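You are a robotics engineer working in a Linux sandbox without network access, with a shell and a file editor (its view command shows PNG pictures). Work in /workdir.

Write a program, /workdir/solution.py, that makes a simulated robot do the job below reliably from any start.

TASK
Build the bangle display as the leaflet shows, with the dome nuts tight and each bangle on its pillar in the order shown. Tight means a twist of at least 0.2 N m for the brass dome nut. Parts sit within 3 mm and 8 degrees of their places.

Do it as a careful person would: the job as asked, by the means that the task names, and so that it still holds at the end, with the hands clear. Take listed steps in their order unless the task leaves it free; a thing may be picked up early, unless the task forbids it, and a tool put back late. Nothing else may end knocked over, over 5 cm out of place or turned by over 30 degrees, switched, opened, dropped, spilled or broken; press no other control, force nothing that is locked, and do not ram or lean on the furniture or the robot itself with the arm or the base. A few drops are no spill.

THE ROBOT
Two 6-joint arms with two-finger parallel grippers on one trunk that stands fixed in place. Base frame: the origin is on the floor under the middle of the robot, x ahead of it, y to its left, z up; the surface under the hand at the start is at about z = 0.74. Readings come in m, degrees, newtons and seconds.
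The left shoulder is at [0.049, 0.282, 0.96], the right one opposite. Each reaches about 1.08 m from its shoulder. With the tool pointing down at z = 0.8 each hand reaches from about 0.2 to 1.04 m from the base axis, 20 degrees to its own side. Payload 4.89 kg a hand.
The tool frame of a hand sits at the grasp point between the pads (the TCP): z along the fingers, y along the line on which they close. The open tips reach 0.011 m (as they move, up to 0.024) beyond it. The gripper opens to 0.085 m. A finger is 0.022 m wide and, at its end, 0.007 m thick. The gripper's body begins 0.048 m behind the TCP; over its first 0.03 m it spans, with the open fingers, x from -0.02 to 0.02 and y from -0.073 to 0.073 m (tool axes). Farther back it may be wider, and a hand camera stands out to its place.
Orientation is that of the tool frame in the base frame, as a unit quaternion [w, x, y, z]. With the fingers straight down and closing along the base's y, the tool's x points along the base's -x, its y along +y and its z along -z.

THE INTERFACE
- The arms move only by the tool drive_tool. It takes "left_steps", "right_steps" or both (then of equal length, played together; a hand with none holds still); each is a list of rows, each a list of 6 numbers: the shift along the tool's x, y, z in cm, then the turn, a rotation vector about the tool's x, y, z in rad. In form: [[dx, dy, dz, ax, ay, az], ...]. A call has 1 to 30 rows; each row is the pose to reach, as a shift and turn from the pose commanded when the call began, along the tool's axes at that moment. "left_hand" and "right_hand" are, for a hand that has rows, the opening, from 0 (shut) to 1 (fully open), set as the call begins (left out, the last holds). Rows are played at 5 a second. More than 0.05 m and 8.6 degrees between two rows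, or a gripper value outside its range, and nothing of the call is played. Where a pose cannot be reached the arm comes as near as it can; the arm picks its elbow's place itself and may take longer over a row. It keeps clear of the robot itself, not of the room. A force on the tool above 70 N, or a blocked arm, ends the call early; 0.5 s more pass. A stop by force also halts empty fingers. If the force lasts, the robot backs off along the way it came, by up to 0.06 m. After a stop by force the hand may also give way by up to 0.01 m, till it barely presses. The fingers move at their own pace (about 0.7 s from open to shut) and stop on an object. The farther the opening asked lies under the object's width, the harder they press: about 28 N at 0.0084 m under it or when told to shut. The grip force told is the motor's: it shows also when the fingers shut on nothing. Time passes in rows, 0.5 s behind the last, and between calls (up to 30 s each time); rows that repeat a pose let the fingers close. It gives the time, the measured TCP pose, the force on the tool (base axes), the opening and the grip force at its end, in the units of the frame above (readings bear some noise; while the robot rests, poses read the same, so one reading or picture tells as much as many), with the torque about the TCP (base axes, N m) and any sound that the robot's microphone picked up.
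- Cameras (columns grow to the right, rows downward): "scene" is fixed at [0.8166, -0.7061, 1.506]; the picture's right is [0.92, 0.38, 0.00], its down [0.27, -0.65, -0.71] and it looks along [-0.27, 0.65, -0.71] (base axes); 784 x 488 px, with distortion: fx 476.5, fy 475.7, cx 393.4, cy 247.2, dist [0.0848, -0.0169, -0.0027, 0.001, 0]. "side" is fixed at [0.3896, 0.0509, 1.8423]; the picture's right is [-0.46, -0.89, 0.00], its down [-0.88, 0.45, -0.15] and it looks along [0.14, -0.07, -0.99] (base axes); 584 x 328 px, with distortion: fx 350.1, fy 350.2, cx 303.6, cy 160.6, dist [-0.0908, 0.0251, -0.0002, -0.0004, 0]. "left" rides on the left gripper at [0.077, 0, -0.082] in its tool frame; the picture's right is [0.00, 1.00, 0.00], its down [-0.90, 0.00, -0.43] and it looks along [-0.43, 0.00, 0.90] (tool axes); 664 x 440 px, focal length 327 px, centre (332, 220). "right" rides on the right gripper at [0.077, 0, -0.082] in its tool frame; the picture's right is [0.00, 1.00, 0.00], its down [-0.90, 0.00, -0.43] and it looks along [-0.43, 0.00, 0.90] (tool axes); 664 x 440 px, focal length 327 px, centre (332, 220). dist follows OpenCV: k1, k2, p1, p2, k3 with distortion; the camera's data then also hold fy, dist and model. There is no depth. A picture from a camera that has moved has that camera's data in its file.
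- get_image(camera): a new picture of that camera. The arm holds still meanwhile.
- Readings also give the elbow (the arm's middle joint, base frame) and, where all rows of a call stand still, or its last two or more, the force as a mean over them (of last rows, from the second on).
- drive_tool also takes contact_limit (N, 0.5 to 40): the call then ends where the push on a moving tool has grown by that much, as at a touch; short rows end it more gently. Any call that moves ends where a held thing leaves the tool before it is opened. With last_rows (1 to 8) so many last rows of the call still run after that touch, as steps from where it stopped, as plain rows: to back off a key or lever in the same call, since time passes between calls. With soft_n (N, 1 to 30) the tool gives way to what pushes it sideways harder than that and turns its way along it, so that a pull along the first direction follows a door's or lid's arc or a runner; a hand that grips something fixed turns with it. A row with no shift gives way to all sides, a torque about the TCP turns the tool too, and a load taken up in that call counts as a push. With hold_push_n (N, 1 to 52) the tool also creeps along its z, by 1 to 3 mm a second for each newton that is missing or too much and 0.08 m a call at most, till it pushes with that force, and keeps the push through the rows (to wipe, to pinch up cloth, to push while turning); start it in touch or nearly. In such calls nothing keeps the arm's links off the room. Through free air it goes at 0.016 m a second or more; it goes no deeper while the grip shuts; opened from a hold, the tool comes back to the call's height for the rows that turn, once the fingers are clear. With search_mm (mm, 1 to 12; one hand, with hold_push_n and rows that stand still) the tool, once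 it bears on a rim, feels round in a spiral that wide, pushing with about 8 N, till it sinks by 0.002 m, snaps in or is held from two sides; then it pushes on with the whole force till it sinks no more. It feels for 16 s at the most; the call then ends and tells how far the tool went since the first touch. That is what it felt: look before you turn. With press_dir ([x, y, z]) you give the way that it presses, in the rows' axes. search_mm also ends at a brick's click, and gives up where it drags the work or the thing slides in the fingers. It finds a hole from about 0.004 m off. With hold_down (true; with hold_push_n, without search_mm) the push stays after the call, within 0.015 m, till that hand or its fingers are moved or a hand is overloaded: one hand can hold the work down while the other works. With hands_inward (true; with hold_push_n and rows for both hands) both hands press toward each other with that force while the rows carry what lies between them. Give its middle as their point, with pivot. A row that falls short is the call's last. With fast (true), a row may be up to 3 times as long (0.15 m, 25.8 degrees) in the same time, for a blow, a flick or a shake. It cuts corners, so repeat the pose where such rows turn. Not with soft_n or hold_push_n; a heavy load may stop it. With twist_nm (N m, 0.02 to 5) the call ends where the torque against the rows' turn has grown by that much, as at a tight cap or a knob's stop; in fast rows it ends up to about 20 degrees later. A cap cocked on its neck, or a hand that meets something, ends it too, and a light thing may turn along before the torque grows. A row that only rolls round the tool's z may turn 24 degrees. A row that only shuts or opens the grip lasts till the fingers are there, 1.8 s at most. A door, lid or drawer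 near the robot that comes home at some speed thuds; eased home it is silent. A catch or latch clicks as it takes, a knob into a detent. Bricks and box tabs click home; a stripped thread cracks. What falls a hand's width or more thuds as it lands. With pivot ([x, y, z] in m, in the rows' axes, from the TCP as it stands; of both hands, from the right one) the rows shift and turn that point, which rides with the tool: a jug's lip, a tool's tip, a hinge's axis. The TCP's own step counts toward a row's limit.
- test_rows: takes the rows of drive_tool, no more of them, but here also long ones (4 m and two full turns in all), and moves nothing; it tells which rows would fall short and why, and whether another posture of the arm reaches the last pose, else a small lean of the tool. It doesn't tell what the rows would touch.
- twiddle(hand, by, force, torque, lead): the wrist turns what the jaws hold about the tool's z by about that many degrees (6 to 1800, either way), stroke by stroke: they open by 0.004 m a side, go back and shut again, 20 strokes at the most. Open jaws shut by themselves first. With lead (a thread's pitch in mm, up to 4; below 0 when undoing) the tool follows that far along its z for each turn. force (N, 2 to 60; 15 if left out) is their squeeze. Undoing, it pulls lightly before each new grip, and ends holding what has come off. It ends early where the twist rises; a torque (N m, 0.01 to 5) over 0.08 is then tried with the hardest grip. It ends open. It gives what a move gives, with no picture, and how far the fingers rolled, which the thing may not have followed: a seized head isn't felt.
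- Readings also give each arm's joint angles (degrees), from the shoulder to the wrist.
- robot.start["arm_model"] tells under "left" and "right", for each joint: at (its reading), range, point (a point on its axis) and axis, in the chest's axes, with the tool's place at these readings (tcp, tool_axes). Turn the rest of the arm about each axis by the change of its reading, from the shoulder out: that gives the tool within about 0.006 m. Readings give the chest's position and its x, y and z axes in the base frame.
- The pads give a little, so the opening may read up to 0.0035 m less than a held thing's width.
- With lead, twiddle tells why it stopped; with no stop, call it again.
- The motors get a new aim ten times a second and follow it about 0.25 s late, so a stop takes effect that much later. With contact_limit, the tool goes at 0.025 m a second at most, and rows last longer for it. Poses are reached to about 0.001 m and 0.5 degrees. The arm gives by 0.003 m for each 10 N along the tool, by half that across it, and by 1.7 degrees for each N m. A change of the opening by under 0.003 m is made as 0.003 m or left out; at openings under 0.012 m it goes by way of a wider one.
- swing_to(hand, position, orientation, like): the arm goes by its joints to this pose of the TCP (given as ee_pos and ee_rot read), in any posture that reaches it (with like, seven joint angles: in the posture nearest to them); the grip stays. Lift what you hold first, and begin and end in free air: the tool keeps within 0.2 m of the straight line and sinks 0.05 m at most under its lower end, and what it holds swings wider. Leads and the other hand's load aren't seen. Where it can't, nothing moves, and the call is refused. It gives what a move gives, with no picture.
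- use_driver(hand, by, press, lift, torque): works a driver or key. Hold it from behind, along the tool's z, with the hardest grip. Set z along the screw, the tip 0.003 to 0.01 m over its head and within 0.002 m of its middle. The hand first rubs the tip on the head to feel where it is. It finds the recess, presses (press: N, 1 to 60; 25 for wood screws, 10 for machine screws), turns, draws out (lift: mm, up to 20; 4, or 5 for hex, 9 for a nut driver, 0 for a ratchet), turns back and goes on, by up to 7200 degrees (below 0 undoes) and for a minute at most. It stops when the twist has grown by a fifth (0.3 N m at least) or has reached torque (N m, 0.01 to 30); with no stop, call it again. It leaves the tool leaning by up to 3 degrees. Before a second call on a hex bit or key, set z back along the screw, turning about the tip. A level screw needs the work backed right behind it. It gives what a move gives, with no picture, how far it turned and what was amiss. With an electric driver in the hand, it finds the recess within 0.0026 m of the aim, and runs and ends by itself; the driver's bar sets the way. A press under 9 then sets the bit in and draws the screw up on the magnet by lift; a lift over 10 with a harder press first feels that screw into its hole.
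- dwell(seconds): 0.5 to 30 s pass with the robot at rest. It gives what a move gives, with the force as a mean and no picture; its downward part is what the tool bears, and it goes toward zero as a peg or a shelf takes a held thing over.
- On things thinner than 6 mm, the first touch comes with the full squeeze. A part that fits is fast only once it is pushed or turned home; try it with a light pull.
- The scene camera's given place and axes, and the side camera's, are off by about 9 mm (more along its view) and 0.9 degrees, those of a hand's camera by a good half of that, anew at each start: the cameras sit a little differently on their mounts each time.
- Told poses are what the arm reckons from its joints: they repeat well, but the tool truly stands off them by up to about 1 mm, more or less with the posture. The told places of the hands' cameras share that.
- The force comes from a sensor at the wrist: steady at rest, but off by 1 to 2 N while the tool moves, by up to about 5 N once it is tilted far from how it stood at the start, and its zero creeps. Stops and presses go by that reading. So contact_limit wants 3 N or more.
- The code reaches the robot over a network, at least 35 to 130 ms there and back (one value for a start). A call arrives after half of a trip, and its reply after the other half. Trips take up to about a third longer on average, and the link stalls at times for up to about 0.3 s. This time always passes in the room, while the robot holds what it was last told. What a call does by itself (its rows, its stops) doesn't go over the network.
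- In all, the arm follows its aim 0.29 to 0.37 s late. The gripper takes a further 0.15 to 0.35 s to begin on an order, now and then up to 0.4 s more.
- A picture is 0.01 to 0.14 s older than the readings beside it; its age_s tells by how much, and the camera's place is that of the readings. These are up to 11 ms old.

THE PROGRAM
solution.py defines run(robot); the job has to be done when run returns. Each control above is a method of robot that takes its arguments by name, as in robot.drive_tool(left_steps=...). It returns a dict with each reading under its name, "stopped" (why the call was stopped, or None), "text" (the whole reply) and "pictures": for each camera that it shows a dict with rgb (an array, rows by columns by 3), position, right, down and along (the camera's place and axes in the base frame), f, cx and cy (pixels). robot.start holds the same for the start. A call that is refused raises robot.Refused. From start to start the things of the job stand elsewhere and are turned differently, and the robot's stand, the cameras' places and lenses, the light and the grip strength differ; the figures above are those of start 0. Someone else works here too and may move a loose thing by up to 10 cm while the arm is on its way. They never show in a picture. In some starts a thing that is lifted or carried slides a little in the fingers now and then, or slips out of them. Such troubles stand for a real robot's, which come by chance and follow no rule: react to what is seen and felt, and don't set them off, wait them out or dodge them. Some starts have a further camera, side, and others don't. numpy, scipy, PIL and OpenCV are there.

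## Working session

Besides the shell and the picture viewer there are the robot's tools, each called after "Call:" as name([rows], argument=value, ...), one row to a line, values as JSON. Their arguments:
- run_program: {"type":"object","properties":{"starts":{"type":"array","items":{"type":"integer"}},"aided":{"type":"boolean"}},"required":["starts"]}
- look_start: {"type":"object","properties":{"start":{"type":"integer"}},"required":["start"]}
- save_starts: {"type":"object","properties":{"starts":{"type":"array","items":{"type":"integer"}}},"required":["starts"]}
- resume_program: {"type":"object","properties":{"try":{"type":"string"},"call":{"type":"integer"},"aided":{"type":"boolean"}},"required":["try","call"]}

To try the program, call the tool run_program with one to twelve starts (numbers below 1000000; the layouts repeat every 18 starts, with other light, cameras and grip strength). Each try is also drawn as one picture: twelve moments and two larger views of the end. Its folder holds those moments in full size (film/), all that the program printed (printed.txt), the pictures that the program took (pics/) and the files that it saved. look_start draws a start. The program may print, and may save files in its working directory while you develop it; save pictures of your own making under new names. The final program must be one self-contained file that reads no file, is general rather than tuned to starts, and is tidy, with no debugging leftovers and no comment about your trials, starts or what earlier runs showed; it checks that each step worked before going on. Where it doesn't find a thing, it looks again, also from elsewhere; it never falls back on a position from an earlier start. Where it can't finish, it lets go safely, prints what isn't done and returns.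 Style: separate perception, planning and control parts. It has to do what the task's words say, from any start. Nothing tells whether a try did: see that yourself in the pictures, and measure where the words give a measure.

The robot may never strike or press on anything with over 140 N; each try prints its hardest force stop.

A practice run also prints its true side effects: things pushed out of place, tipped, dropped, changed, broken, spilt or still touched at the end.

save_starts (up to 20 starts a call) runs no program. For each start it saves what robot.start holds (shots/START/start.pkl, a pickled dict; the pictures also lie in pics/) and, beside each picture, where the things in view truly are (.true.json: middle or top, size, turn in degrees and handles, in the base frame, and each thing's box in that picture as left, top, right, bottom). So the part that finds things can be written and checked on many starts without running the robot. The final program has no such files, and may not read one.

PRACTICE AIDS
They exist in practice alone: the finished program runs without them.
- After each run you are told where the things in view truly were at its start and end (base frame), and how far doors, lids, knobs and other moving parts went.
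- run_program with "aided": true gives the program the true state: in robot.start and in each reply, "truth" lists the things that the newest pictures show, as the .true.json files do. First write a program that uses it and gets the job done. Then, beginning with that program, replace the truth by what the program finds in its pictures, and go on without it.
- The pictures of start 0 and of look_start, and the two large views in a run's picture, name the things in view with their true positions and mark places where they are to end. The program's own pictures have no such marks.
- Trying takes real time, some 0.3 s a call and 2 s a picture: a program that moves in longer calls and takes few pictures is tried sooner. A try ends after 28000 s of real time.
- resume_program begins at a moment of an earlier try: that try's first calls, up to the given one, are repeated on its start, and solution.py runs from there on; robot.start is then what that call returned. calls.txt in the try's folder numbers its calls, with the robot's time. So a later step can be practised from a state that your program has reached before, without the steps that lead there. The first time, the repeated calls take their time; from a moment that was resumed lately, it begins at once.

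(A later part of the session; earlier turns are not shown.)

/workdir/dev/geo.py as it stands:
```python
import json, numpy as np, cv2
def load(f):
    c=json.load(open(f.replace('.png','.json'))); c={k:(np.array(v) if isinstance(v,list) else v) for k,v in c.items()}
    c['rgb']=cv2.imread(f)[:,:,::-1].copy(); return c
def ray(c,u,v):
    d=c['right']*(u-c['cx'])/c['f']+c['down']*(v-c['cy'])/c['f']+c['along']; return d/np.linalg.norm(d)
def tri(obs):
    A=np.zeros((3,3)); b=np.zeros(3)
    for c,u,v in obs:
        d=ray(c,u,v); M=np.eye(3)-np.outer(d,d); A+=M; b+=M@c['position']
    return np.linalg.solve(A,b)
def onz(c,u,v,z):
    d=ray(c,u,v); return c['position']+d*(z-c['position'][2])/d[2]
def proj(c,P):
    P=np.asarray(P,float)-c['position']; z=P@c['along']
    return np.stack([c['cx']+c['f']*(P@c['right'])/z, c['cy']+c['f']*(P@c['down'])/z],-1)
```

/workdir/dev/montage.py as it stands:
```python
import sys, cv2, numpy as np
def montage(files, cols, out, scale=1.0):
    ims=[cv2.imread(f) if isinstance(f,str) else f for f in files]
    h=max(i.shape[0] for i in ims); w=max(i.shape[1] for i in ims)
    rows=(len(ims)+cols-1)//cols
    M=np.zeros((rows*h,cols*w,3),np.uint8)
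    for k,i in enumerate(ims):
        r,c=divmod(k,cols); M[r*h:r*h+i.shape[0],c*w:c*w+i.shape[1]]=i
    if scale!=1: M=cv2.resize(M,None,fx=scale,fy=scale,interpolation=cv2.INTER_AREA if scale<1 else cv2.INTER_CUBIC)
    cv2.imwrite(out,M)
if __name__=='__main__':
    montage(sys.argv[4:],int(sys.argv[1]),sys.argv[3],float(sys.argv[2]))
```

View /workdir/v/a.png

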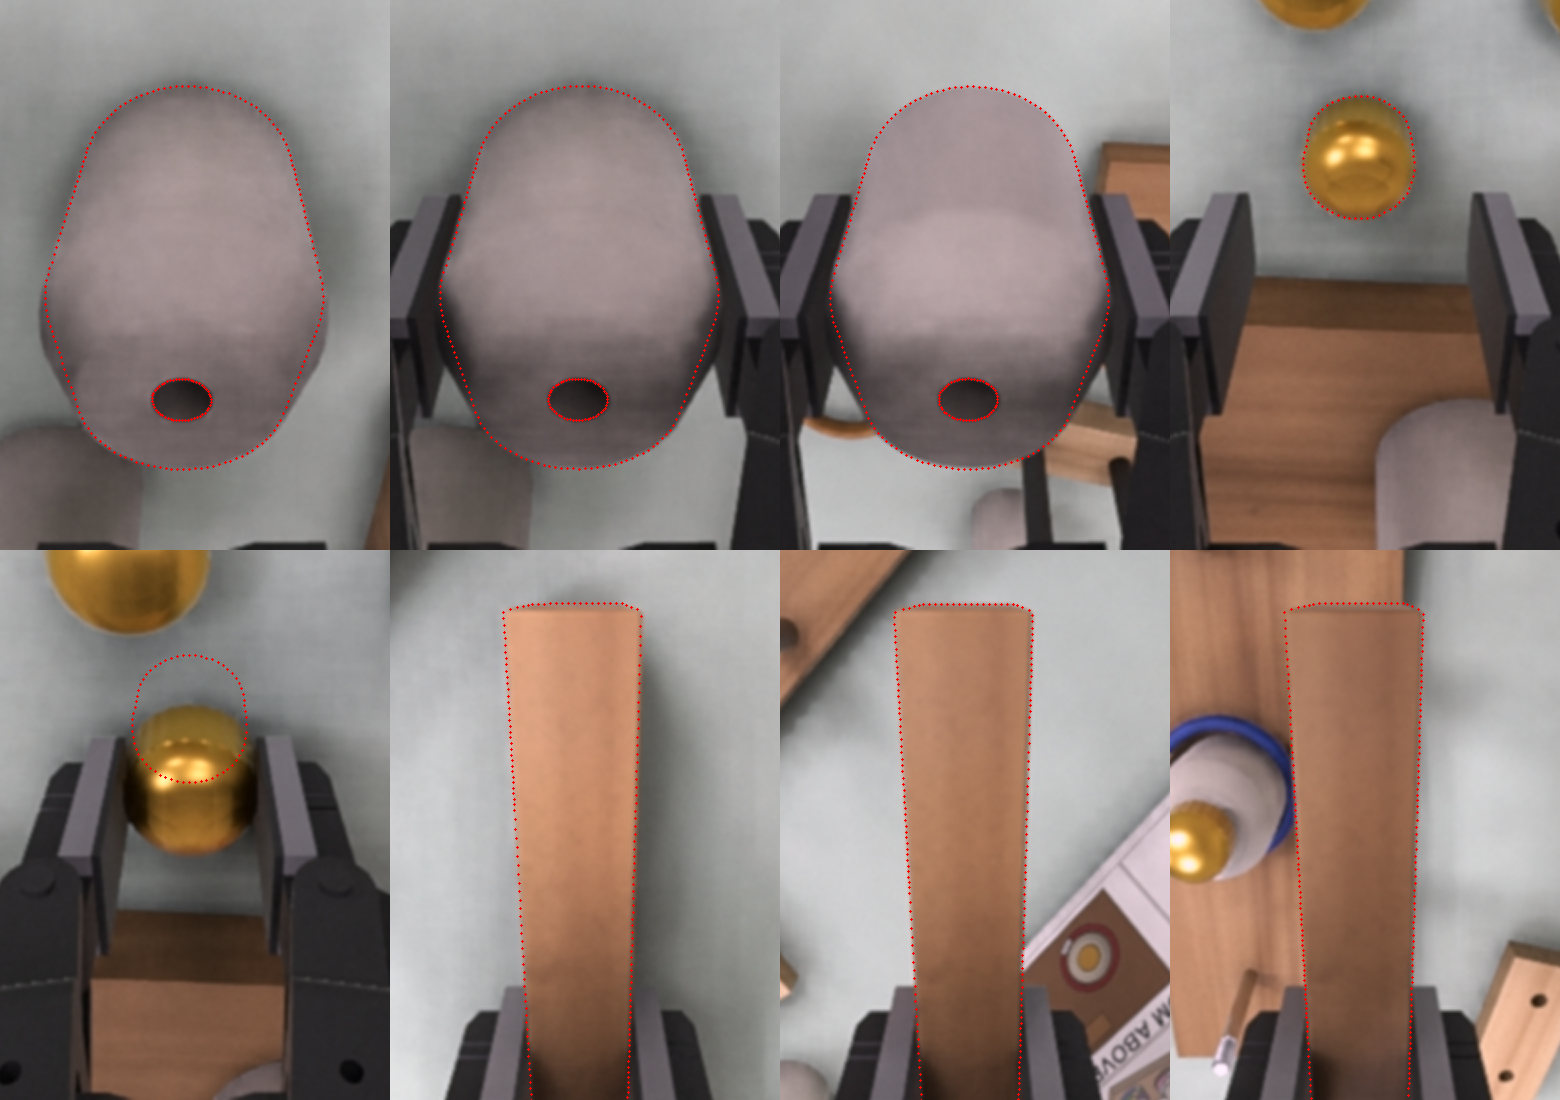

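```bash
cd /workdir && ls . src dev && cat src/a_head.py src/b_shapes.py
```

```text
.:
dev
pics
runs
shots
solution.py
src
start0
v

dev:
__pycache__
cal.pkl
cal0.py
cal1.py
cal_s0.pkl
collect.py
data.py
edge0.py
f0.py
f1.py
geo.py
lib0.py
lib1.py
m1.py
m2.py
m3.py
m4.py
main.py
montage.py
t.py
truthall.py

src:
__pycache__
a_head.py
b_shapes.py
c_view.py
d_fit.py
e_find.py
"""Builds the bangle display of the leaflet: pillars, dome nuts, bangles, posts and header sign.

The program has four parts: the known shapes, perception (hand cameras), planning (reach,
clearance, grasps, paths) and control (the arms and the steps of the job).
Lengths are in metres, angles in degrees, and a frame is a 4 x 4 matrix.
"""
from dataclasses import dataclass, field

import cv2
import numpy as np
from scipy.optimize import least_squares, linear_sum_assignment
from scipy.spatial.transform import Rotation

# =====================================================================================
# Geometry
# =====================================================================================

FINGERS_DOWN = np.diag([-1.0, 1.0, -1.0, 1.0])


def shift(x=0.0, y=0.0, z=0.0):
    frame = np.eye(4)
    frame[:3, 3] = x, y, z
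    return frame


def turn(x=0.0, y=0.0, z=0.0):
    """The frame turned by a rotation vector."""
    frame = np.eye(4)
    frame[:3, :3] = cv2.Rodrigues(np.radians([x, y, z]))[0]
    return frame


def standing(x, y, z, yaw=0.0):
    return shift(x, y, z) @ turn(z=yaw)


def inverse(frame):
    return np.linalg.inv(frame)


def moved(frame, points):
    return np.asarray(points) @ frame[:3, :3].T + frame[:3, 3]


def yaw_of(frame):
    return np.degrees(np.arctan2(frame[1, 0], frame[0, 0]))


def wrapped(angle, period=360.0):
    return (angle + period / 2) % period - period / 2


def heading(angle):
    return np.array([np.cos(np.radians(angle)), np.sin(np.radians(angle))])


def apart(a, b):
    """The level distance between the origins of two frames."""
    return np.linalg.norm(a[:2, 3] - b[:2, 3])


def tool_frame(pose):
    """A pose is [x, y, z, yaw, lean x, lean y]. The yaw is not wrapped, so it tells how far the
    wrist is wound; the lean is the way and the angle by which the fingers leave the vertical."""
    return shift(*pose[:3]) @ turn(pose[5], -pose[4]) @ turn(z=pose[3]) @ FINGERS_DOWN


def tool_pose(frame, near_yaw):
    along = frame[:3, 2]
    level = max(np.hypot(along[0], along[1]), 1e-9)
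    lean = along[:2] / level * np.degrees(np.arctan2(level, -along[2]))
    yaw = yaw_of(turn(-lean[1], lean[0]) @ frame @ FINGERS_DOWN)
    return np.r_[frame[:3, 3], near_yaw + wrapped(yaw - near_yaw), lean]


def raised(pose, height):
    return pose + [0, 0, height, 0, 0, 0]


def box(length, width, bottom, top):
    """Points along the long edges of a box."""
    return np.array([[x * length / 2, y * width / 2, z]
                     for x in np.linspace(-1, 1, 13) for y in (-1, 1) for z in (bottom, top)])


def lathe(profile, x=0.0, y=0.0, count=48):
    """Points [around, along the profile, xyz] of a profile of (radius, height) turned about z."""
    radius, height = np.array(profile, float).T
    angle = np.linspace(0, 2 * np.pi, count, endpoint=False)[:, None]
    return np.stack([x + radius * np.cos(angle), y + radius * np.sin(angle), height + 0 * angle], -1)


# =====================================================================================
# The parts, the leaflet's design and the hand
# =====================================================================================

TABLE_HEIGHT = 0.74


@dataclass(frozen=True, eq=False)
class Shape:
    """A thing in its own frame, whose origin lies in the middle of its underside.

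    solids are convex pieces and marks are flat dark spots, both as point clouds; a hollow shape
    is a ring. blocks are (x, y, half length, half width, rounding, top), the room that it takes.
    """
    name: str
    solids: tuple
    blocks: tuple
    marks: tuple = ()
    hollow: bool = False


def round_block(radius, top, x=0.0, y=0.0):
    return (x, y, 0.0, 0.0, radius, top)


BOARD_TOP = 0.022
STUD_TOP = BOARD_TOP + 0.076
STUDS = ((-0.1, -0.016), (0.0, -0.016), (0.1, -0.016))      # left to right, seen from the front
POST_HOLES = ((-0.05, 0.046), (0.05, 0.046))
PILLAR_HEIGHT = 0.062
NUT_HEIGHT = 0.022
NUT_PITCH = 0.00125
BANGLE_HEIGHT = 0.011
BANGLE_RADIUS = 0.0308
SPIGOT = 0.014
POST_LENGTH = 0.163
HOLDER_HEIGHT = 0.020
LEAFLET_WIDTH, LEAFLET_DEPTH, LEAFLET_HEIGHT = 0.42, 0.167, 0.267

BASE = Shape("base", (box(0.31, 0.125, 0.002, BOARD_TOP),),
             ((0, 0, 0.155, 0.0625, 0, BOARD_TOP), *(round_block(0.004, STUD_TOP, *s) for s in STUDS)),
             tuple(lathe([(0.00425, BOARD_TOP)], *hole) for hole in POST_HOLES))
PILLAR = Shape("pillar", (lathe([(0.025, 0), (0.025, 0.042), (0.016, PILLAR_HEIGHT)]),),
               (round_block(0.025, 0.048), round_block(0.021, PILLAR_HEIGHT)),
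               (lathe([(0.0045, PILLAR_HEIGHT)]),))
NUT = Shape("dome nut", (lathe([(0.0138, 0)] + [(0.0138 * c, 0.0125 + 0.0095 * s)
                                                for c, s in map(heading, range(0, 91, 15))]),),
            (round_block(0.014, NUT_HEIGHT),))
BANGLE = Shape("bangle", (lathe([(BANGLE_RADIUS + 0.0032 * c, 0.0055 + 0.0055 * s)
                                 for c, s in map(heading, range(0, 360, 20))], count=72),),
               (round_block(0.035, BANGLE_HEIGHT),), hollow=True)
POST = Shape("post", (lathe([(0.007, SPIGOT), (0.007, POST_LENGTH - SPIGOT)]),
                      lathe([(0.004, 0), (0.004, POST_LENGTH)])),
             (round_block(0.007, POST_LENGTH),))
SIGN = Shape("header sign", (box(0.16, 0.018, 0, 0.05),), ((0, 0, 0.08, 0.009, 0, 0.05),))
HOLDER = Shape("post holder", (box(0.1, 0.036, 0, HOLDER_HEIGHT),), ((0, 0, 0.05, 0.018, 0, HOLDER_HEIGHT),))
LEAFLET = Shape("leaflet",
                (np.array([[x * LEAFLET_WIDTH / 2, u * LEAFLET_DEPTH, u * LEAFLET_HEIGHT]
                           for x in (-1, 1) for u in (0, 1)]),),
                tuple((0, u * LEAFLET_DEPTH + 0.15, LEAFLET_WIDTH / 2, 0.15, 0, (u + 0.05) * LEAFLET_HEIGHT)
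                      for u in np.linspace(0, 1, 13)))

# The leaflet's bangles, bottom layer first and left to right, and where each layer's clasps point.
LAYERS = (("black", "brown", "blue"), ("tan", "pink", "green"), ("red", "silver", "purple"))
CLASP_YAWS = (-115.0, -90.0, -65.0)

FULL_OPENING = 0.085
PALM = -0.048
CAMERA_MOUNT = shift(0.077, 0, -0.082) @ turn(y=-25.5) @ turn(z=90)


def fingertip(opening):
    """How far the tips reach beyond the tool centre; the fingers swing on parallel links."""
    return np.sqrt(0.0575 ** 2 - (0.037 - (FULL_OPENING - opening) / 2) ** 2) - 0.033


def finger_sections(opening):
    """Cross-sections [finger, station, corner, xyz] of both fingers, from the tips to the body."""
    tip, pad = fingertip(opening), opening / 2
    stations = [(tip, pad, pad + 0.007, 0.011), (tip - 0.02, pad, pad + 0.013, 0.011),
                (tip - 0.037, pad, pad + 0.020, 0.0135), (tip - 0.05, pad, pad + 0.031, 0.02),
                (-0.065, 0.3 * pad, 0.063 + 0.24 * pad, 0.02)]
    return np.array([[[[-x, side * inner, z], [x, side * inner, z], [x, side * outer, z], [-x, side * outer, z]]
                      for z, inner, outer, x in stations] for side in (-1, 1)])
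```

```bash
cd /workdir && cat src/c_view.py src/d_fit.py src/e_find.py
```

```text
# =====================================================================================
# Perception: pictures
# =====================================================================================

def table_colour(rgb, free):
    """The table is the greenest pale surface that fills a good share of any picture."""
    pixels = rgb[::4, ::4][free[::4, ::4]] + 1.0
    tint = np.log(pixels[:, [0, 2]] / pixels[:, [1]])
    pale = (pixels[:, 1] > 70) & (np.abs(tint).max(1) < 0.35)
    if pale.sum() < 50:
        return np.array([175.0, 195.0, 175.0])
    pixels, greenness = pixels[pale], tint[pale].sum(1)
    return np.median(pixels[np.abs(greenness - np.percentile(greenness, 12)) < 0.06], 0)


class Eye:
    """Where a hand's camera truly sits on its tool."""

    def __init__(self):
        self.mount = CAMERA_MOUNT


class View:
    """One picture of a hand camera. Its tones are (lightness, red, blue) as logarithms of ratios
    to the table's colour, so the table is zero whatever the light and the colour cast."""

    def __init__(self, picture, eye, opening):
        told = shift(*picture["position"])
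        axes = np.stack([picture["right"], picture["down"], picture["along"]], 1)
        told[:3, :3] = Rotation.from_matrix(axes).as_matrix()
        self.tool = told @ inverse(CAMERA_MOUNT)
        self.eye = eye
        self.focal = picture["f"]
        self.centre = np.array([picture["cx"], picture["cy"]]) - 0.5
        rgb = cv2.GaussianBlur(np.asarray(picture["rgb"], np.float32), (0, 0), 0.7)
        self.free = np.zeros(rgb.shape[:2], np.uint8)
        self.free[3:-14, 3:-3] = 1
        for finger in finger_sections(opening):
            for piece in zip(finger, finger[1:]):
                self.hide(moved(self.tool, np.vstack(piece)))
        table = table_colour(rgb, self.free > 0)
        self.image = rgb * np.float32(190 / table)
        logs = np.log((self.image + 8) / 198)
        self.tones = np.dstack([logs[..., 1], logs[..., 0] - logs[..., 1], logs[..., 2] - logs[..., 1]])

    @property
    def camera(self):
        return self.tool @ self.eye.mount

    def pixels(self, points_in_camera):
        depth = np.maximum(points_in_camera[..., 2:], 0.005)
        return self.centre + self.focal * points_in_camera[..., :2] / depth

    def project(self, points):
        return self.pixels(moved(inverse(self.camera), points))

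    def hide(self, points, margin=4):
        """Leaves out the pixels covered by a convex cloud of points."""
        hull = cv2.convexHull(np.int32(np.round(self.project(points.reshape(-1, 3)))))
        cv2.fillConvexPoly(self.free, hull, 0)
        cv2.polylines(self.free, [hull], True, 0, 2 * margin)

    def shows(self, pixels):
        return sample(self.free, pixels, cv2.INTER_NEAREST) > 0

    def tones_at(self, points):
        """The tones at points of the room, and whether each is in sight."""
        pixels = self.project(points)
        return sample(self.tones, pixels), self.shows(pixels)


def sample(image, pixels, method=cv2.INTER_LINEAR):
    grid = np.float32(pixels).reshape(-1, pixels.shape[-2], 2)
    return cv2.remap(image, grid, None, method).reshape(pixels.shape[:-1] + image.shape[2:])


# =====================================================================================
# Perception: fitting a known outline to the edges in pictures
# =====================================================================================

def hull_outline(cloud, view, to_camera, gap=3.0):
    """Points along the rim of a convex cloud as the view sees it, their normals, and the rim."""
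    cloud = cloud.reshape(-1, 3)
    cloud = cloud[moved(to_camera, cloud)[:, 2] > 0.02]
    if len(cloud) < 3:
        return np.zeros((0, 3)), np.zeros((0, 2)), None
    pixels = np.float32(view.pixels(moved(to_camera, cloud)))
    first = cv2.convexHull(pixels, returnPoints=False)[:, 0]
    second = np.roll(first, -1)
    sides = pixels[second] - pixels[first]
    lengths = np.linalg.norm(sides, axis=1) + 1e-9
    run = np.r_[0, np.cumsum(lengths)]
    spots = np.arange(gap / 2, run[-1], gap)
    side = np.searchsorted(run, spots) - 1
    share = ((spots - run[side]) / lengths[side])[:, None]
    points = cloud[first[side]] * (1 - share) + cloud[second[side]] * share
    return points, sides[side][:, ::-1] * [1, -1] / lengths[side, None], pixels[first]


def bore_outline(ring, view, to_camera):
    """Points along the inner rim of a ring, and their normals."""
    pixels = view.pixels(moved(to_camera, ring))
    middle = pixels.mean(1)
    along = np.roll(middle, -1, 0) - np.roll(middle, 1, 0)
    normals = along[:, ::-1] * [1, -1] / (np.linalg.norm(along, axis=1, keepdims=True) + 1e-9)
    normals *= np.sign(np.sum(normals * (middle.mean(0) - middle)))
    innermost = np.einsum("apk,ak->ap", pixels, normals).argmax(1)
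    return ring[np.arange(len(ring)), innermost], normals


def outline(shape, view, to_camera):
    """The points of a shape where the view should show an edge, and the edges' normals."""
    hulls = [hull_outline(cloud, view, to_camera) for cloud in shape.solids]
    pieces = [hull_outline(mark, view, to_camera, gap=1.5)[:2] for mark in shape.marks]
    for points, normals, rim in hulls:
        keep = np.ones(len(points), bool)
        for other in (h[2] for h in hulls if h[2] is not rim and h[2] is not None):
            keep &= np.array([cv2.pointPolygonTest(other, tuple(p), True) < -1
                              for p in view.pixels(moved(to_camera, points))], bool)
        pieces.append((points[keep], normals[keep]))
    if shape.hollow:
        pieces.append(bore_outline(shape.solids[0], view, to_camera))
    return np.vstack([p for p, _ in pieces]), np.vstack([n for _, n in pieces])


def nearest_edges(view, pixels, normals, reach):
    """How far along its normal each pixel lies from a clear edge, and whether there is one."""
    steps = np.arange(-reach - 1, reach + 1.01, 0.5)
    profiles = sample(view.image, pixels[:, None] + normals[:, None] * steps[:, None], cv2.INTER_CUBIC)
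    slope = np.linalg.norm(profiles[:, 2:] - profiles[:, :-2], axis=2)
    steps = steps[1:-1]
    best = np.argmax((np.sqrt(slope) * np.exp(-0.5 * (steps / reach) ** 2))[:, 1:-1]
                     * ((slope[:, 1:-1] >= slope[:, :-2]) & (slope[:, 1:-1] >= slope[:, 2:])), 1) + 1
    before, peak, after = (slope[np.arange(len(best)), best + k] for k in (-1, 0, 1))
    offset = steps[best] + 0.25 * (before - after) / np.minimum(before - 2 * peak + after, -1e-6)
    return offset, (peak >= before) & (peak >= after) & (peak > 3.5)


@dataclass
class Fit:
    """support is the share of the visible outline that lies on an edge, seen its length."""
    values: np.ndarray
    support: float
    seen: int
    frame: np.ndarray = None


def fit_outline(shape, views, to_camera, spread, reaches=(8, 4, 2, 2), start=None):
    """Finds the values that lay the shape's outline on the pictures' edges.

    to_camera(view, values) is the shape's frame in a view's camera. The values are expected
    within spread of zero. One more value, how far blur has swollen the outline, is fitted too.
    """
    spread = np.r_[spread, 0.15]
    values = np.zeros(len(spread)) if start is None else np.r_[start, 0.0]

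    def misses(values):
        return np.concatenate([
            np.sum((view.pixels(moved(to_camera(view, values[:-1]), points)) - edges) * normals, 1) + values[-1]
            for view, points, normals, edges in matches])

    for reach in reaches:
        matches, seen = [], 0
        for view in views:
            frame = to_camera(view, values[:-1])
            points, normals = outline(shape, view, frame)
            pixels = view.pixels(moved(frame, points))
            keep = view.shows(pixels) if len(points) else np.zeros(0, bool)
            if keep.any():
                offset, found = nearest_edges(view, pixels[keep], normals[keep], reach)
                edges = pixels[keep] + normals[keep] * offset[:, None]
                matches.append((view, points[keep][found], normals[keep][found], edges[found]))
                seen += keep.sum()
        if sum(len(match[1]) for match in matches) < 12:
            return Fit(values[:-1], 0.0, seen)
        miss = misses(values)
        slopes = np.stack([(misses(values + step) - miss) * 100 for step in np.diag(spread / 100)], 1)
        change = np.zeros(len(spread))
        for softness in np.geomspace(reach, reach / 5, 8):
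            weighted = slopes / (1 + ((miss + slopes @ change) / softness) ** 2)[:, None]
            change = -np.linalg.solve(weighted.T @ slopes + np.eye(len(spread)),
                                      weighted.T @ miss + values / spread)
        values = values + change * spread
    return Fit(values[:-1], np.sum(np.abs(misses(values)) < 0.9) / seen, seen)


def refine_standing(shape, views, guess, lift=1e-5, reaches=(8, 4, 2, 2)):
    """Fits an upright thing near a guessed frame; lift is how unsure its height is."""
    def frame(values):
        return guess @ standing(*values)

    spin = 1e-3 if shape.solids[0].ndim == 3 else 3.0
    fit = fit_outline(shape, views, lambda view, values: inverse(view.camera) @ frame(values),
                      [0.004, 0.004, lift, spin], reaches)
    fit.frame = frame(fit.values)
    return fit


def calibrate(eye, views, base):
    """Fits the camera's place on its tool together with the base that all the views show."""
    def mount(values):
        return CAMERA_MOUNT @ shift(*values[:3]) @ turn(*values[3:6])

    def frame(values):
        return base @ standing(values[6], values[7], 0, values[8])

    fit = fit_outline(BASE, views, lambda view, values: inverse(view.tool @ mount(values)) @ frame(values),
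                      [0.003, 0.003, 0.007, 0.5, 0.5, 0.5, 0.01, 0.01, 3], (24, 14, 8, 4, 2, 2))
    eye.mount, fit.frame = mount(fit.values), frame(fit.values)
    return fit


# =====================================================================================
# Perception: finding things on the table
# =====================================================================================

# Tones of the materials as (lightness, red, blue) and the spread of their hue.
COLOURS = {
    "table": (-0.1, 0.0, 0.0, 0.04), "wood": (-0.42, 0.33, -0.27, 0.10), "cream": (-0.05, 0.10, 0.01, 0.035),
    "brass": (-0.35, 0.3, -1.0, 0.33), "black": (-1.35, 0.06, 0.0, 0.12), "tan": (-0.45, 0.35, -0.34, 0.12),
    "red": (-1.02, 0.89, 0.06, 0.25), "brown": (-0.9, 0.30, -0.12, 0.10), "pink": (-0.36, 0.44, 0.24, 0.14),
    "silver": (-0.1, 0.05, 0.11, 0.045), "blue": (-0.84, -0.19, 0.65, 0.22),
    "green": (-0.42, -0.39, -0.51, 0.2), "purple": (-0.95, 0.47, 0.72, 0.22),
}
BANGLE_COLOURS = [colour for layer in LAYERS for colour in layer]
WORK_AREA = ((0.3, -0.75), (1.2, 0.75))


def likeness(tones, colour):
    """From 0 to 1, how well the tones go with a colour; "any" is all that isn't the table."""
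    if colour == "any":
        return 1 - likeness(tones * np.float32([0.6, 1, 1]), "table")
    light, red, blue, spread = COLOURS[colour]
    hue = ((tones[..., 1] - red) ** 2 + (tones[..., 2] - blue) ** 2) / spread ** 2
    return np.exp(-0.5 * (hue + ((tones[..., 0] - light) / 0.5) ** 2))


@dataclass(frozen=True)
class Pattern:
    """What a thing looks like from above at some heights: a rounded box, or a ring, of one colour."""
    colour: str
    heights: tuple
    half_length: float = 0.0
    half_width: float = 0.0
    radius: float = 0.0
    step: float = 0.002
    yaws: tuple = (0.0,)


PATTERNS = {
    BASE: Pattern("wood", (BOARD_TOP,), 0.155, 0.0625, step=0.004, yaws=tuple(range(-180, 0, 3))),
    PILLAR: Pattern("cream", (0.02, 0.04), radius=0.025),
    NUT: Pattern("brass", (0.012,), radius=0.0135),
    BANGLE: Pattern("any", (0.007,), radius=BANGLE_RADIUS),
    POST: Pattern("black", tuple(np.linspace(0.025, 0.16, 7)), radius=0.007),
    SIGN: Pattern("wood", (0.05,), 0.08, 0.009, yaws=tuple(range(-180, 0, 4))),
    LEAFLET: Pattern("any", (0.0,), LEAFLET_WIDTH / 2, 0.02, step=0.004, yaws=tuple(range(-120, -59, 2))),
}


def level_grid(area, step):
    (x0, y0), (x1, y1) = area
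    return np.stack(np.meshgrid(np.arange(x0, x1, step), np.arange(y0, y1, step), indexing="ij"), -1)


def level_map(views, grid, z, colour):
    """The colour's likeness over a level grid, averaged over the views, and where any view sees."""
    points = np.dstack([grid, np.full(grid.shape[:2], z)])
    total, weight = np.zeros((2,) + grid.shape[:2], np.float32)
    for view in views:
        tones, shown = view.tones_at(points)
        rays = np.float32(points - view.camera[:3, 3])
        steepness = shown * rays[..., 2] ** 2 / np.sum(rays ** 2, -1)
        total += steepness ** 3 * likeness(tones, colour)
        weight += steepness ** 3
    return total / np.maximum(weight, 1e-6), np.float32(weight > 0.02)


def pattern_masks(shape, yaw):
    """The cells that a thing covers, and a band of cells around it."""
    pattern = PATTERNS[shape]
    half = int((np.hypot(pattern.half_length, 2 * pattern.half_width) + pattern.radius) / pattern.step) + 7
    cells = np.stack(np.mgrid[-half:half + 1, -half:half + 1], -1) * pattern.step
    x, y = cells @ heading(yaw), cells @ heading(yaw + 90)
    if shape is LEAFLET:
        y = y - pattern.half_width
    distance = np.hypot(np.maximum(np.abs(x) - pattern.half_length, 0),
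                        np.maximum(np.abs(y) - pattern.half_width, 0)) - pattern.radius
    if shape.hollow:
        distance = np.abs(distance) - 0.003
    band = (distance > 1.5 * pattern.step) & (distance < 5.5 * pattern.step)
    if shape is LEAFLET:
        return np.float32(distance <= 0), np.float32(band & (y < 0)) * np.float32(1 + 4 * (y > -pattern.half_width))
    return np.float32(distance <= 0), np.float32(band)


def candidates(shape, views, area, floor, colour=None, count=6):
    """The frames where a thing's pattern stands out most, the best first, with their contrast."""
    pattern = PATTERNS[shape]
    grid = level_grid(area, pattern.step)
    maps = [level_map(views, grid, floor + height, colour or pattern.colour) for height in pattern.heights]
    value, seen = np.mean([v * s for v, s in maps], 0), np.mean([s for _, s in maps], 0)

    def mean_under(mask):
        share = cv2.filter2D(seen, -1, mask / mask.sum(), borderType=cv2.BORDER_CONSTANT)
        total = cv2.filter2D(value, -1, mask / mask.sum(), borderType=cv2.BORDER_CONSTANT)
        return total / np.maximum(share, 0.01), share

    contrasts = []
    for yaw in pattern.yaws:
        (inside, share), (around, share_around) = map(mean_under, pattern_masks(shape, yaw))
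        contrasts.append((inside - around) * np.minimum(np.minimum(share, share_around) / 0.7, 1))
    contrast, best_yaw = np.max(contrasts, 0), np.argmax(contrasts, 0)
    found = []
    for _ in range(count):
        cell = np.unravel_index(contrast.argmax(), contrast.shape)
        if contrast[cell] < 0.15:
            break
        found.append((standing(*grid[cell], floor, pattern.yaws[best_yaw[cell]]), contrast[cell]))
        span = max(2 * pattern.radius, pattern.half_length, 0.03)
        contrast[np.linalg.norm(grid - grid[cell], axis=-1) < span] = 0
    return found


def area_around(frame, reach_x, reach_y=None):
    half = np.array([reach_x, reach_y or reach_x])
    return frame[:2, 3] - half, frame[:2, 3] + half


def find_base(views, floor):
    """The base's frame, with the post holes on its +y side, or None."""
    def hole_lightness(frame):
        holes = moved(frame, [[*hole, BOARD_TOP] for hole in POST_HOLES])
        return np.mean([t[0] for view in views for t, shown in zip(*view.tones_at(holes)) if shown] or [0])

    for guess, contrast in candidates(BASE, views, WORK_AREA, floor, count=1):
        if contrast > 0.55:
            return min((refine_standing(BASE, views, guess @ turn(z=spin), reaches=(14, 8, 4, 2)).frame
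                        for spin in (0, 180)), key=hole_lightness)
    return None


def clasp_turn(views, frame):
    """By how much a bangle's clasp lies off the frame's x: it is the arc that least matches the band."""
    top = moved(frame, lathe([(BANGLE_RADIUS + dr, 0.0098) for dr in (-0.001, 0, 0.001)], count=180))
    total, weight = np.zeros((2, 180))
    for view in views:
        tones, shown = view.tones_at(top)
        tones, shown = tones.mean(1), shown.all(1)
        if shown.mean() > 0.5:
            off = (tones - np.median(tones[shown], 0)) * [0.15, 1, 1]
            sharpness = shown / np.linalg.norm(view.camera[:3, 3] - frame[:3, 3]) ** 4
            off = np.linalg.norm(off, axis=1)
            total += sharpness * np.minimum(off / np.percentile(off[shown], 95), 1)
            weight += sharpness
    oddness = np.where(weight > 0, total / np.maximum(weight, 1e-9), 0.3)
    arc = np.clip(7.5 - np.abs(np.arange(-10, 11)), 0, 3)
    return 2.0 * np.argmax(np.convolve(np.r_[oddness[-10:], oddness, oddness[:10]], arc, "valid"))


def fit_in_hand(shape, view, expected, grip_point):
    """A held thing's frame in the tool's frame. Between the pads it can only slide and pitch."""
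    pivot = shift(*moved(expected, grip_point))

    def frame(values):
        return pivot @ shift(*values[:3]) @ turn(*values[3:]) @ inverse(pivot) @ expected

    def fit_from(x, z, pitch):
        return fit_outline(shape, [view], lambda _, values: inverse(view.eye.mount) @ frame(values),
                           [0.003, 0.0005, 0.003, 0.4, 1.5 if shape is NUT else 4, 0.4],
                           (10, 6, 3, 2, 2), [x, 0, z, 0, pitch, 0])

    best = fit_from(0, 0, 0)
    if best.support < 0.8:
        others = [fit_from(x, z, pitch) for x in (-0.006, 0, 0.006) for z in (0, 0.008) for pitch in (-12, 0, 12)]
        best = max([best] + others, key=lambda fit: fit.support * fit.seen * (1.1 if fit is best else 1))
    best.frame = frame(best.values)
    return best
```

```bash
cd /workdir && cat dev/collect.py dev/data.py; cat solution.py | head -20
```

```text
import sys; sys.path.insert(0,'/workdir/src')
from a_head import *
import pickle,time
SIGN={'left':1,'right':-1}
def arm_reach(side,pose):
    T=tool_frame(pose); al=T[:3,2]; s=SIGN[side]
    w=T[:3,3]-0.242*al-[0.06,0.42*s,0.96]; r=np.hypot(w[0],w[1])
    h=np.degrees(np.arctan2(w[1],w[0])+s*np.arcsin(0.134/r)); u=heading(h)
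    link=np.array([-al[2],al[:2]@u]); link/=np.linalg.norm(link)
    d=np.linalg.norm([np.sqrt(r*r-0.134**2),w[2]]-0.1*link)
    return 0.817-d,h
def leaned(side,pose):
    pose=np.array(pose,float); out=pose[:2]-[0.06,0.42*SIGN[side]]; out/=np.linalg.norm(out)
    for i in range(50):
        if arm_reach(side,pose)[0]>0.02: break
        pose[4:]+=out
    return pose
class Arm:
    def __init__(s,robot,side): s.r=robot; s.side=side; s.read(robot.start)
    def read(s,r):
        k=s.side; q=r[k+'_ee_rot']; T=shift(*r[k+'_ee_pos']); T[:3,:3]=Rotation.from_quat([*q[1:],q[0]]).as_matrix()
        j=r[k+'_joint angles']; s.T=T; s.pose=tool_pose(T,(j[6]-j[0])*SIGN[k]); s.last=r; s.w=r[k+'_opening']; return r
    def play(s,P,hand=None,**kw):
        T=s.T
        for i in range(0,len(P),30):
            F=[inverse(T)@tool_frame(p) for p in P[i:i+30]]
            a={s.side+'_steps':[list(np.r_[f[:3,3]*100,Rotation.from_matrix(f[:3,:3]).as_rotvec()]) for f in F]}
            if hand is not None: a[s.side+'_hand']=hand/0.085
            r=s.read(s.r.drive_tool(**a,**kw))
            if r['stopped']: print('STOP',r['stopped']); break
            T=tool_frame(P[i:i+30][-1])
        return r
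    def go(s,*goals,**kw):
        P=[];a=s.pose
        for b in goals:
            d=b-a; n=int(np.ceil(max(np.linalg.norm(d[:3])/0.045,(abs(d[3])+np.hypot(*d[4:]))/8,1e-3)))+2
            v=np.minimum(1,np.minimum(np.arange(1,n+1),np.arange(n,0,-1))/3); P+=[a+d*u for u in np.cumsum(v)/v.sum()]; a=b
        r=s.play(P+[P[-1]],**kw); print(s.side,'t',r['time'],np.round(b,3),'err',np.round((s.pose-b)*[1000,1000,1000,1,1,1],1),[k for k in r if 'reach' in k]); return r
    def look(s,xy,yaw,h):
        p=np.r_[np.array(xy)+(0.077-0.27*h)*heading(yaw),0.74+h-0.082,yaw,0,0]
        s.go(leaned(s.side,p)); s.pic()
    def pic(s):
        r=s.r.get_image(camera=s.side); c=r['pictures'][s.side]; c['rgb']=cv2.imencode('.png',c['rgb'])[1]
        LOG.append(dict(side=s.side,pic=c,w=s.w,truth=r.get('truth'),pose=s.pose))
LOG=[]
print=lambda *a:None
def run(robot):
    np.set_printoptions(suppress=True,linewidth=150); t0=time.time()
    A={k:Arm(robot,k) for k in SIGN}
    b=[t for t in robot.start['truth'] if 'base' in t['name']][0]; B=np.array(b['centre'][:2]); F=standing(*B,0.74,b['yaw'])
    park=lambda a:a.go(np.array([0.42,0.58*SIGN[a.side],1.08,0,0,0]))
    for a in A.values(): a.pic()
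    park(A['right'])
    for k,a in A.items():
        s=SIGN[k]
        a.look([0.60,0.12*s],0,0.42)
        a.look(B+[-0.07,0.20 if s>0 else -0.28],0,0.42)
        a.look(B+[0.17,0.22 if s>0 else -0.28],0,0.42)
        a.look(B+[0.17,0.04*s],0,0.42)
        a.look(B,90*s,0.34); a.look(B,0,0.34); a.look(B,-90*s,0.34); a.look(B,-160*s,0.32)
        c=moved(F,[-0.135*s,0.025,0])
        a.go(np.r_[c[:2],0.98,0,0,0],hand=0); a.pic()
        a.go(np.r_[c[:2],0.80,0,0,0]); a.pic()
        p=a.pose; r=a.play([raised(p,-0.002*i) for i in range(1,14)],contact_limit=4); print('touch',a.pose*1000,r[k+'_ft_force'],r['stopped'])
        r=a.read(robot.dwell(seconds=0.5)); print('dwell',a.pose*1000,r[k+'_ft_force']); LOG.append(dict(side=k,touch=a.pose,F=r[k+'_ft_force']))
        a.go(np.r_[c[:2],1.0,0,0,0]); a.play([a.pose],hand=0.085); park(a)
    pickle.dump(LOG,open('log.pkl','wb')); print('real',time.time()-t0)
import glob,pickle,sys,os
sys.path.insert(0,'/workdir/dev')
from montage import montage
src=''.join(open(f).read() for f in sorted(glob.glob('/workdir/src/?_*.py')))
open('/workdir/dev/main.py','w').write(src)
from main import *
np.set_printoptions(precision=3,suppress=True,linewidth=170)
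RUNS=sorted(glob.glob('/workdir/runs/01[23]_start*'),key=lambda s:int(s.split('start')[1]))
def load(run):
    L=pickle.load(open(run+'/log.pkl','rb')); eyes={'left':Eye(),'right':Eye()}; V=[]; T={}; touch={}
    for e in L:
        if 'touch' in e: touch[e['side']]=e['touch'][2]+0.0003*max(e['F'][2],0)-fingertip(0)-BOARD_TOP; continue
        e['pic']['rgb']=cv2.imdecode(e['pic']['rgb'],1)
        v=View(e['pic'],eyes[e['side']],e['w']); v.side=e['side']; v.rgb=e['pic']['rgb']; V.append(v)
        for t in e['truth']: T[(t['name'],tuple(t['centre']))]=t
    return V,list(T.values()),touch
def name(r): return r.split('start')[1]
def loadc(run):
    L=pickle.load(open(run+'/log.pkl','rb')); C=pickle.load(open('/workdir/dev/cal.pkl','rb')); eyes={'left':Eye(),'right':Eye()}; V=[]; T={}
    for s in eyes: eyes[s].mount=C[name(run),s][0]
    for e in L:
        if 'touch' in e: continue
        e['pic']['rgb']=cv2.imdecode(e['pic']['rgb'],1)
        v=View(e['pic'],eyes[e['side']],e['w']); v.side=e['side']; v.rgb=e['pic']['rgb']; V.append(v)
        for t in e['truth']: T[(t['name'],tuple(t['centre']))]=t
    return V,list(T.values()),C[name(run),'left'][1]
def draw(v,items,S=1):
    im=cv2.resize(np.clip(v.image,0,255).astype(np.uint8)[:,:,::-1],None,fx=S,fy=S,interpolation=cv2.INTER_CUBIC)
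    for sh,F in items:
        P,_=outline(sh,v,inverse(v.camera)@F)
        for p in v.project(moved(F,P)):
            if abs(p).max()<3000: cv2.circle(im,(int((p[0]+.5)*S),int((p[1]+.5)*S)),1 if S>1 else 0,(0,0,255),-1)
    return im
import geo
def old(f,w):
    e=Eye(); e.mount=pickle.load(open('/workdir/dev/cal.pkl','rb'))['0','left'][0]; return View(geo.load('/workdir/runs/'+f+'_left.png'),e,w)
import sys; sys.path.insert(0,'/workdir/dev')
from collect import run
```

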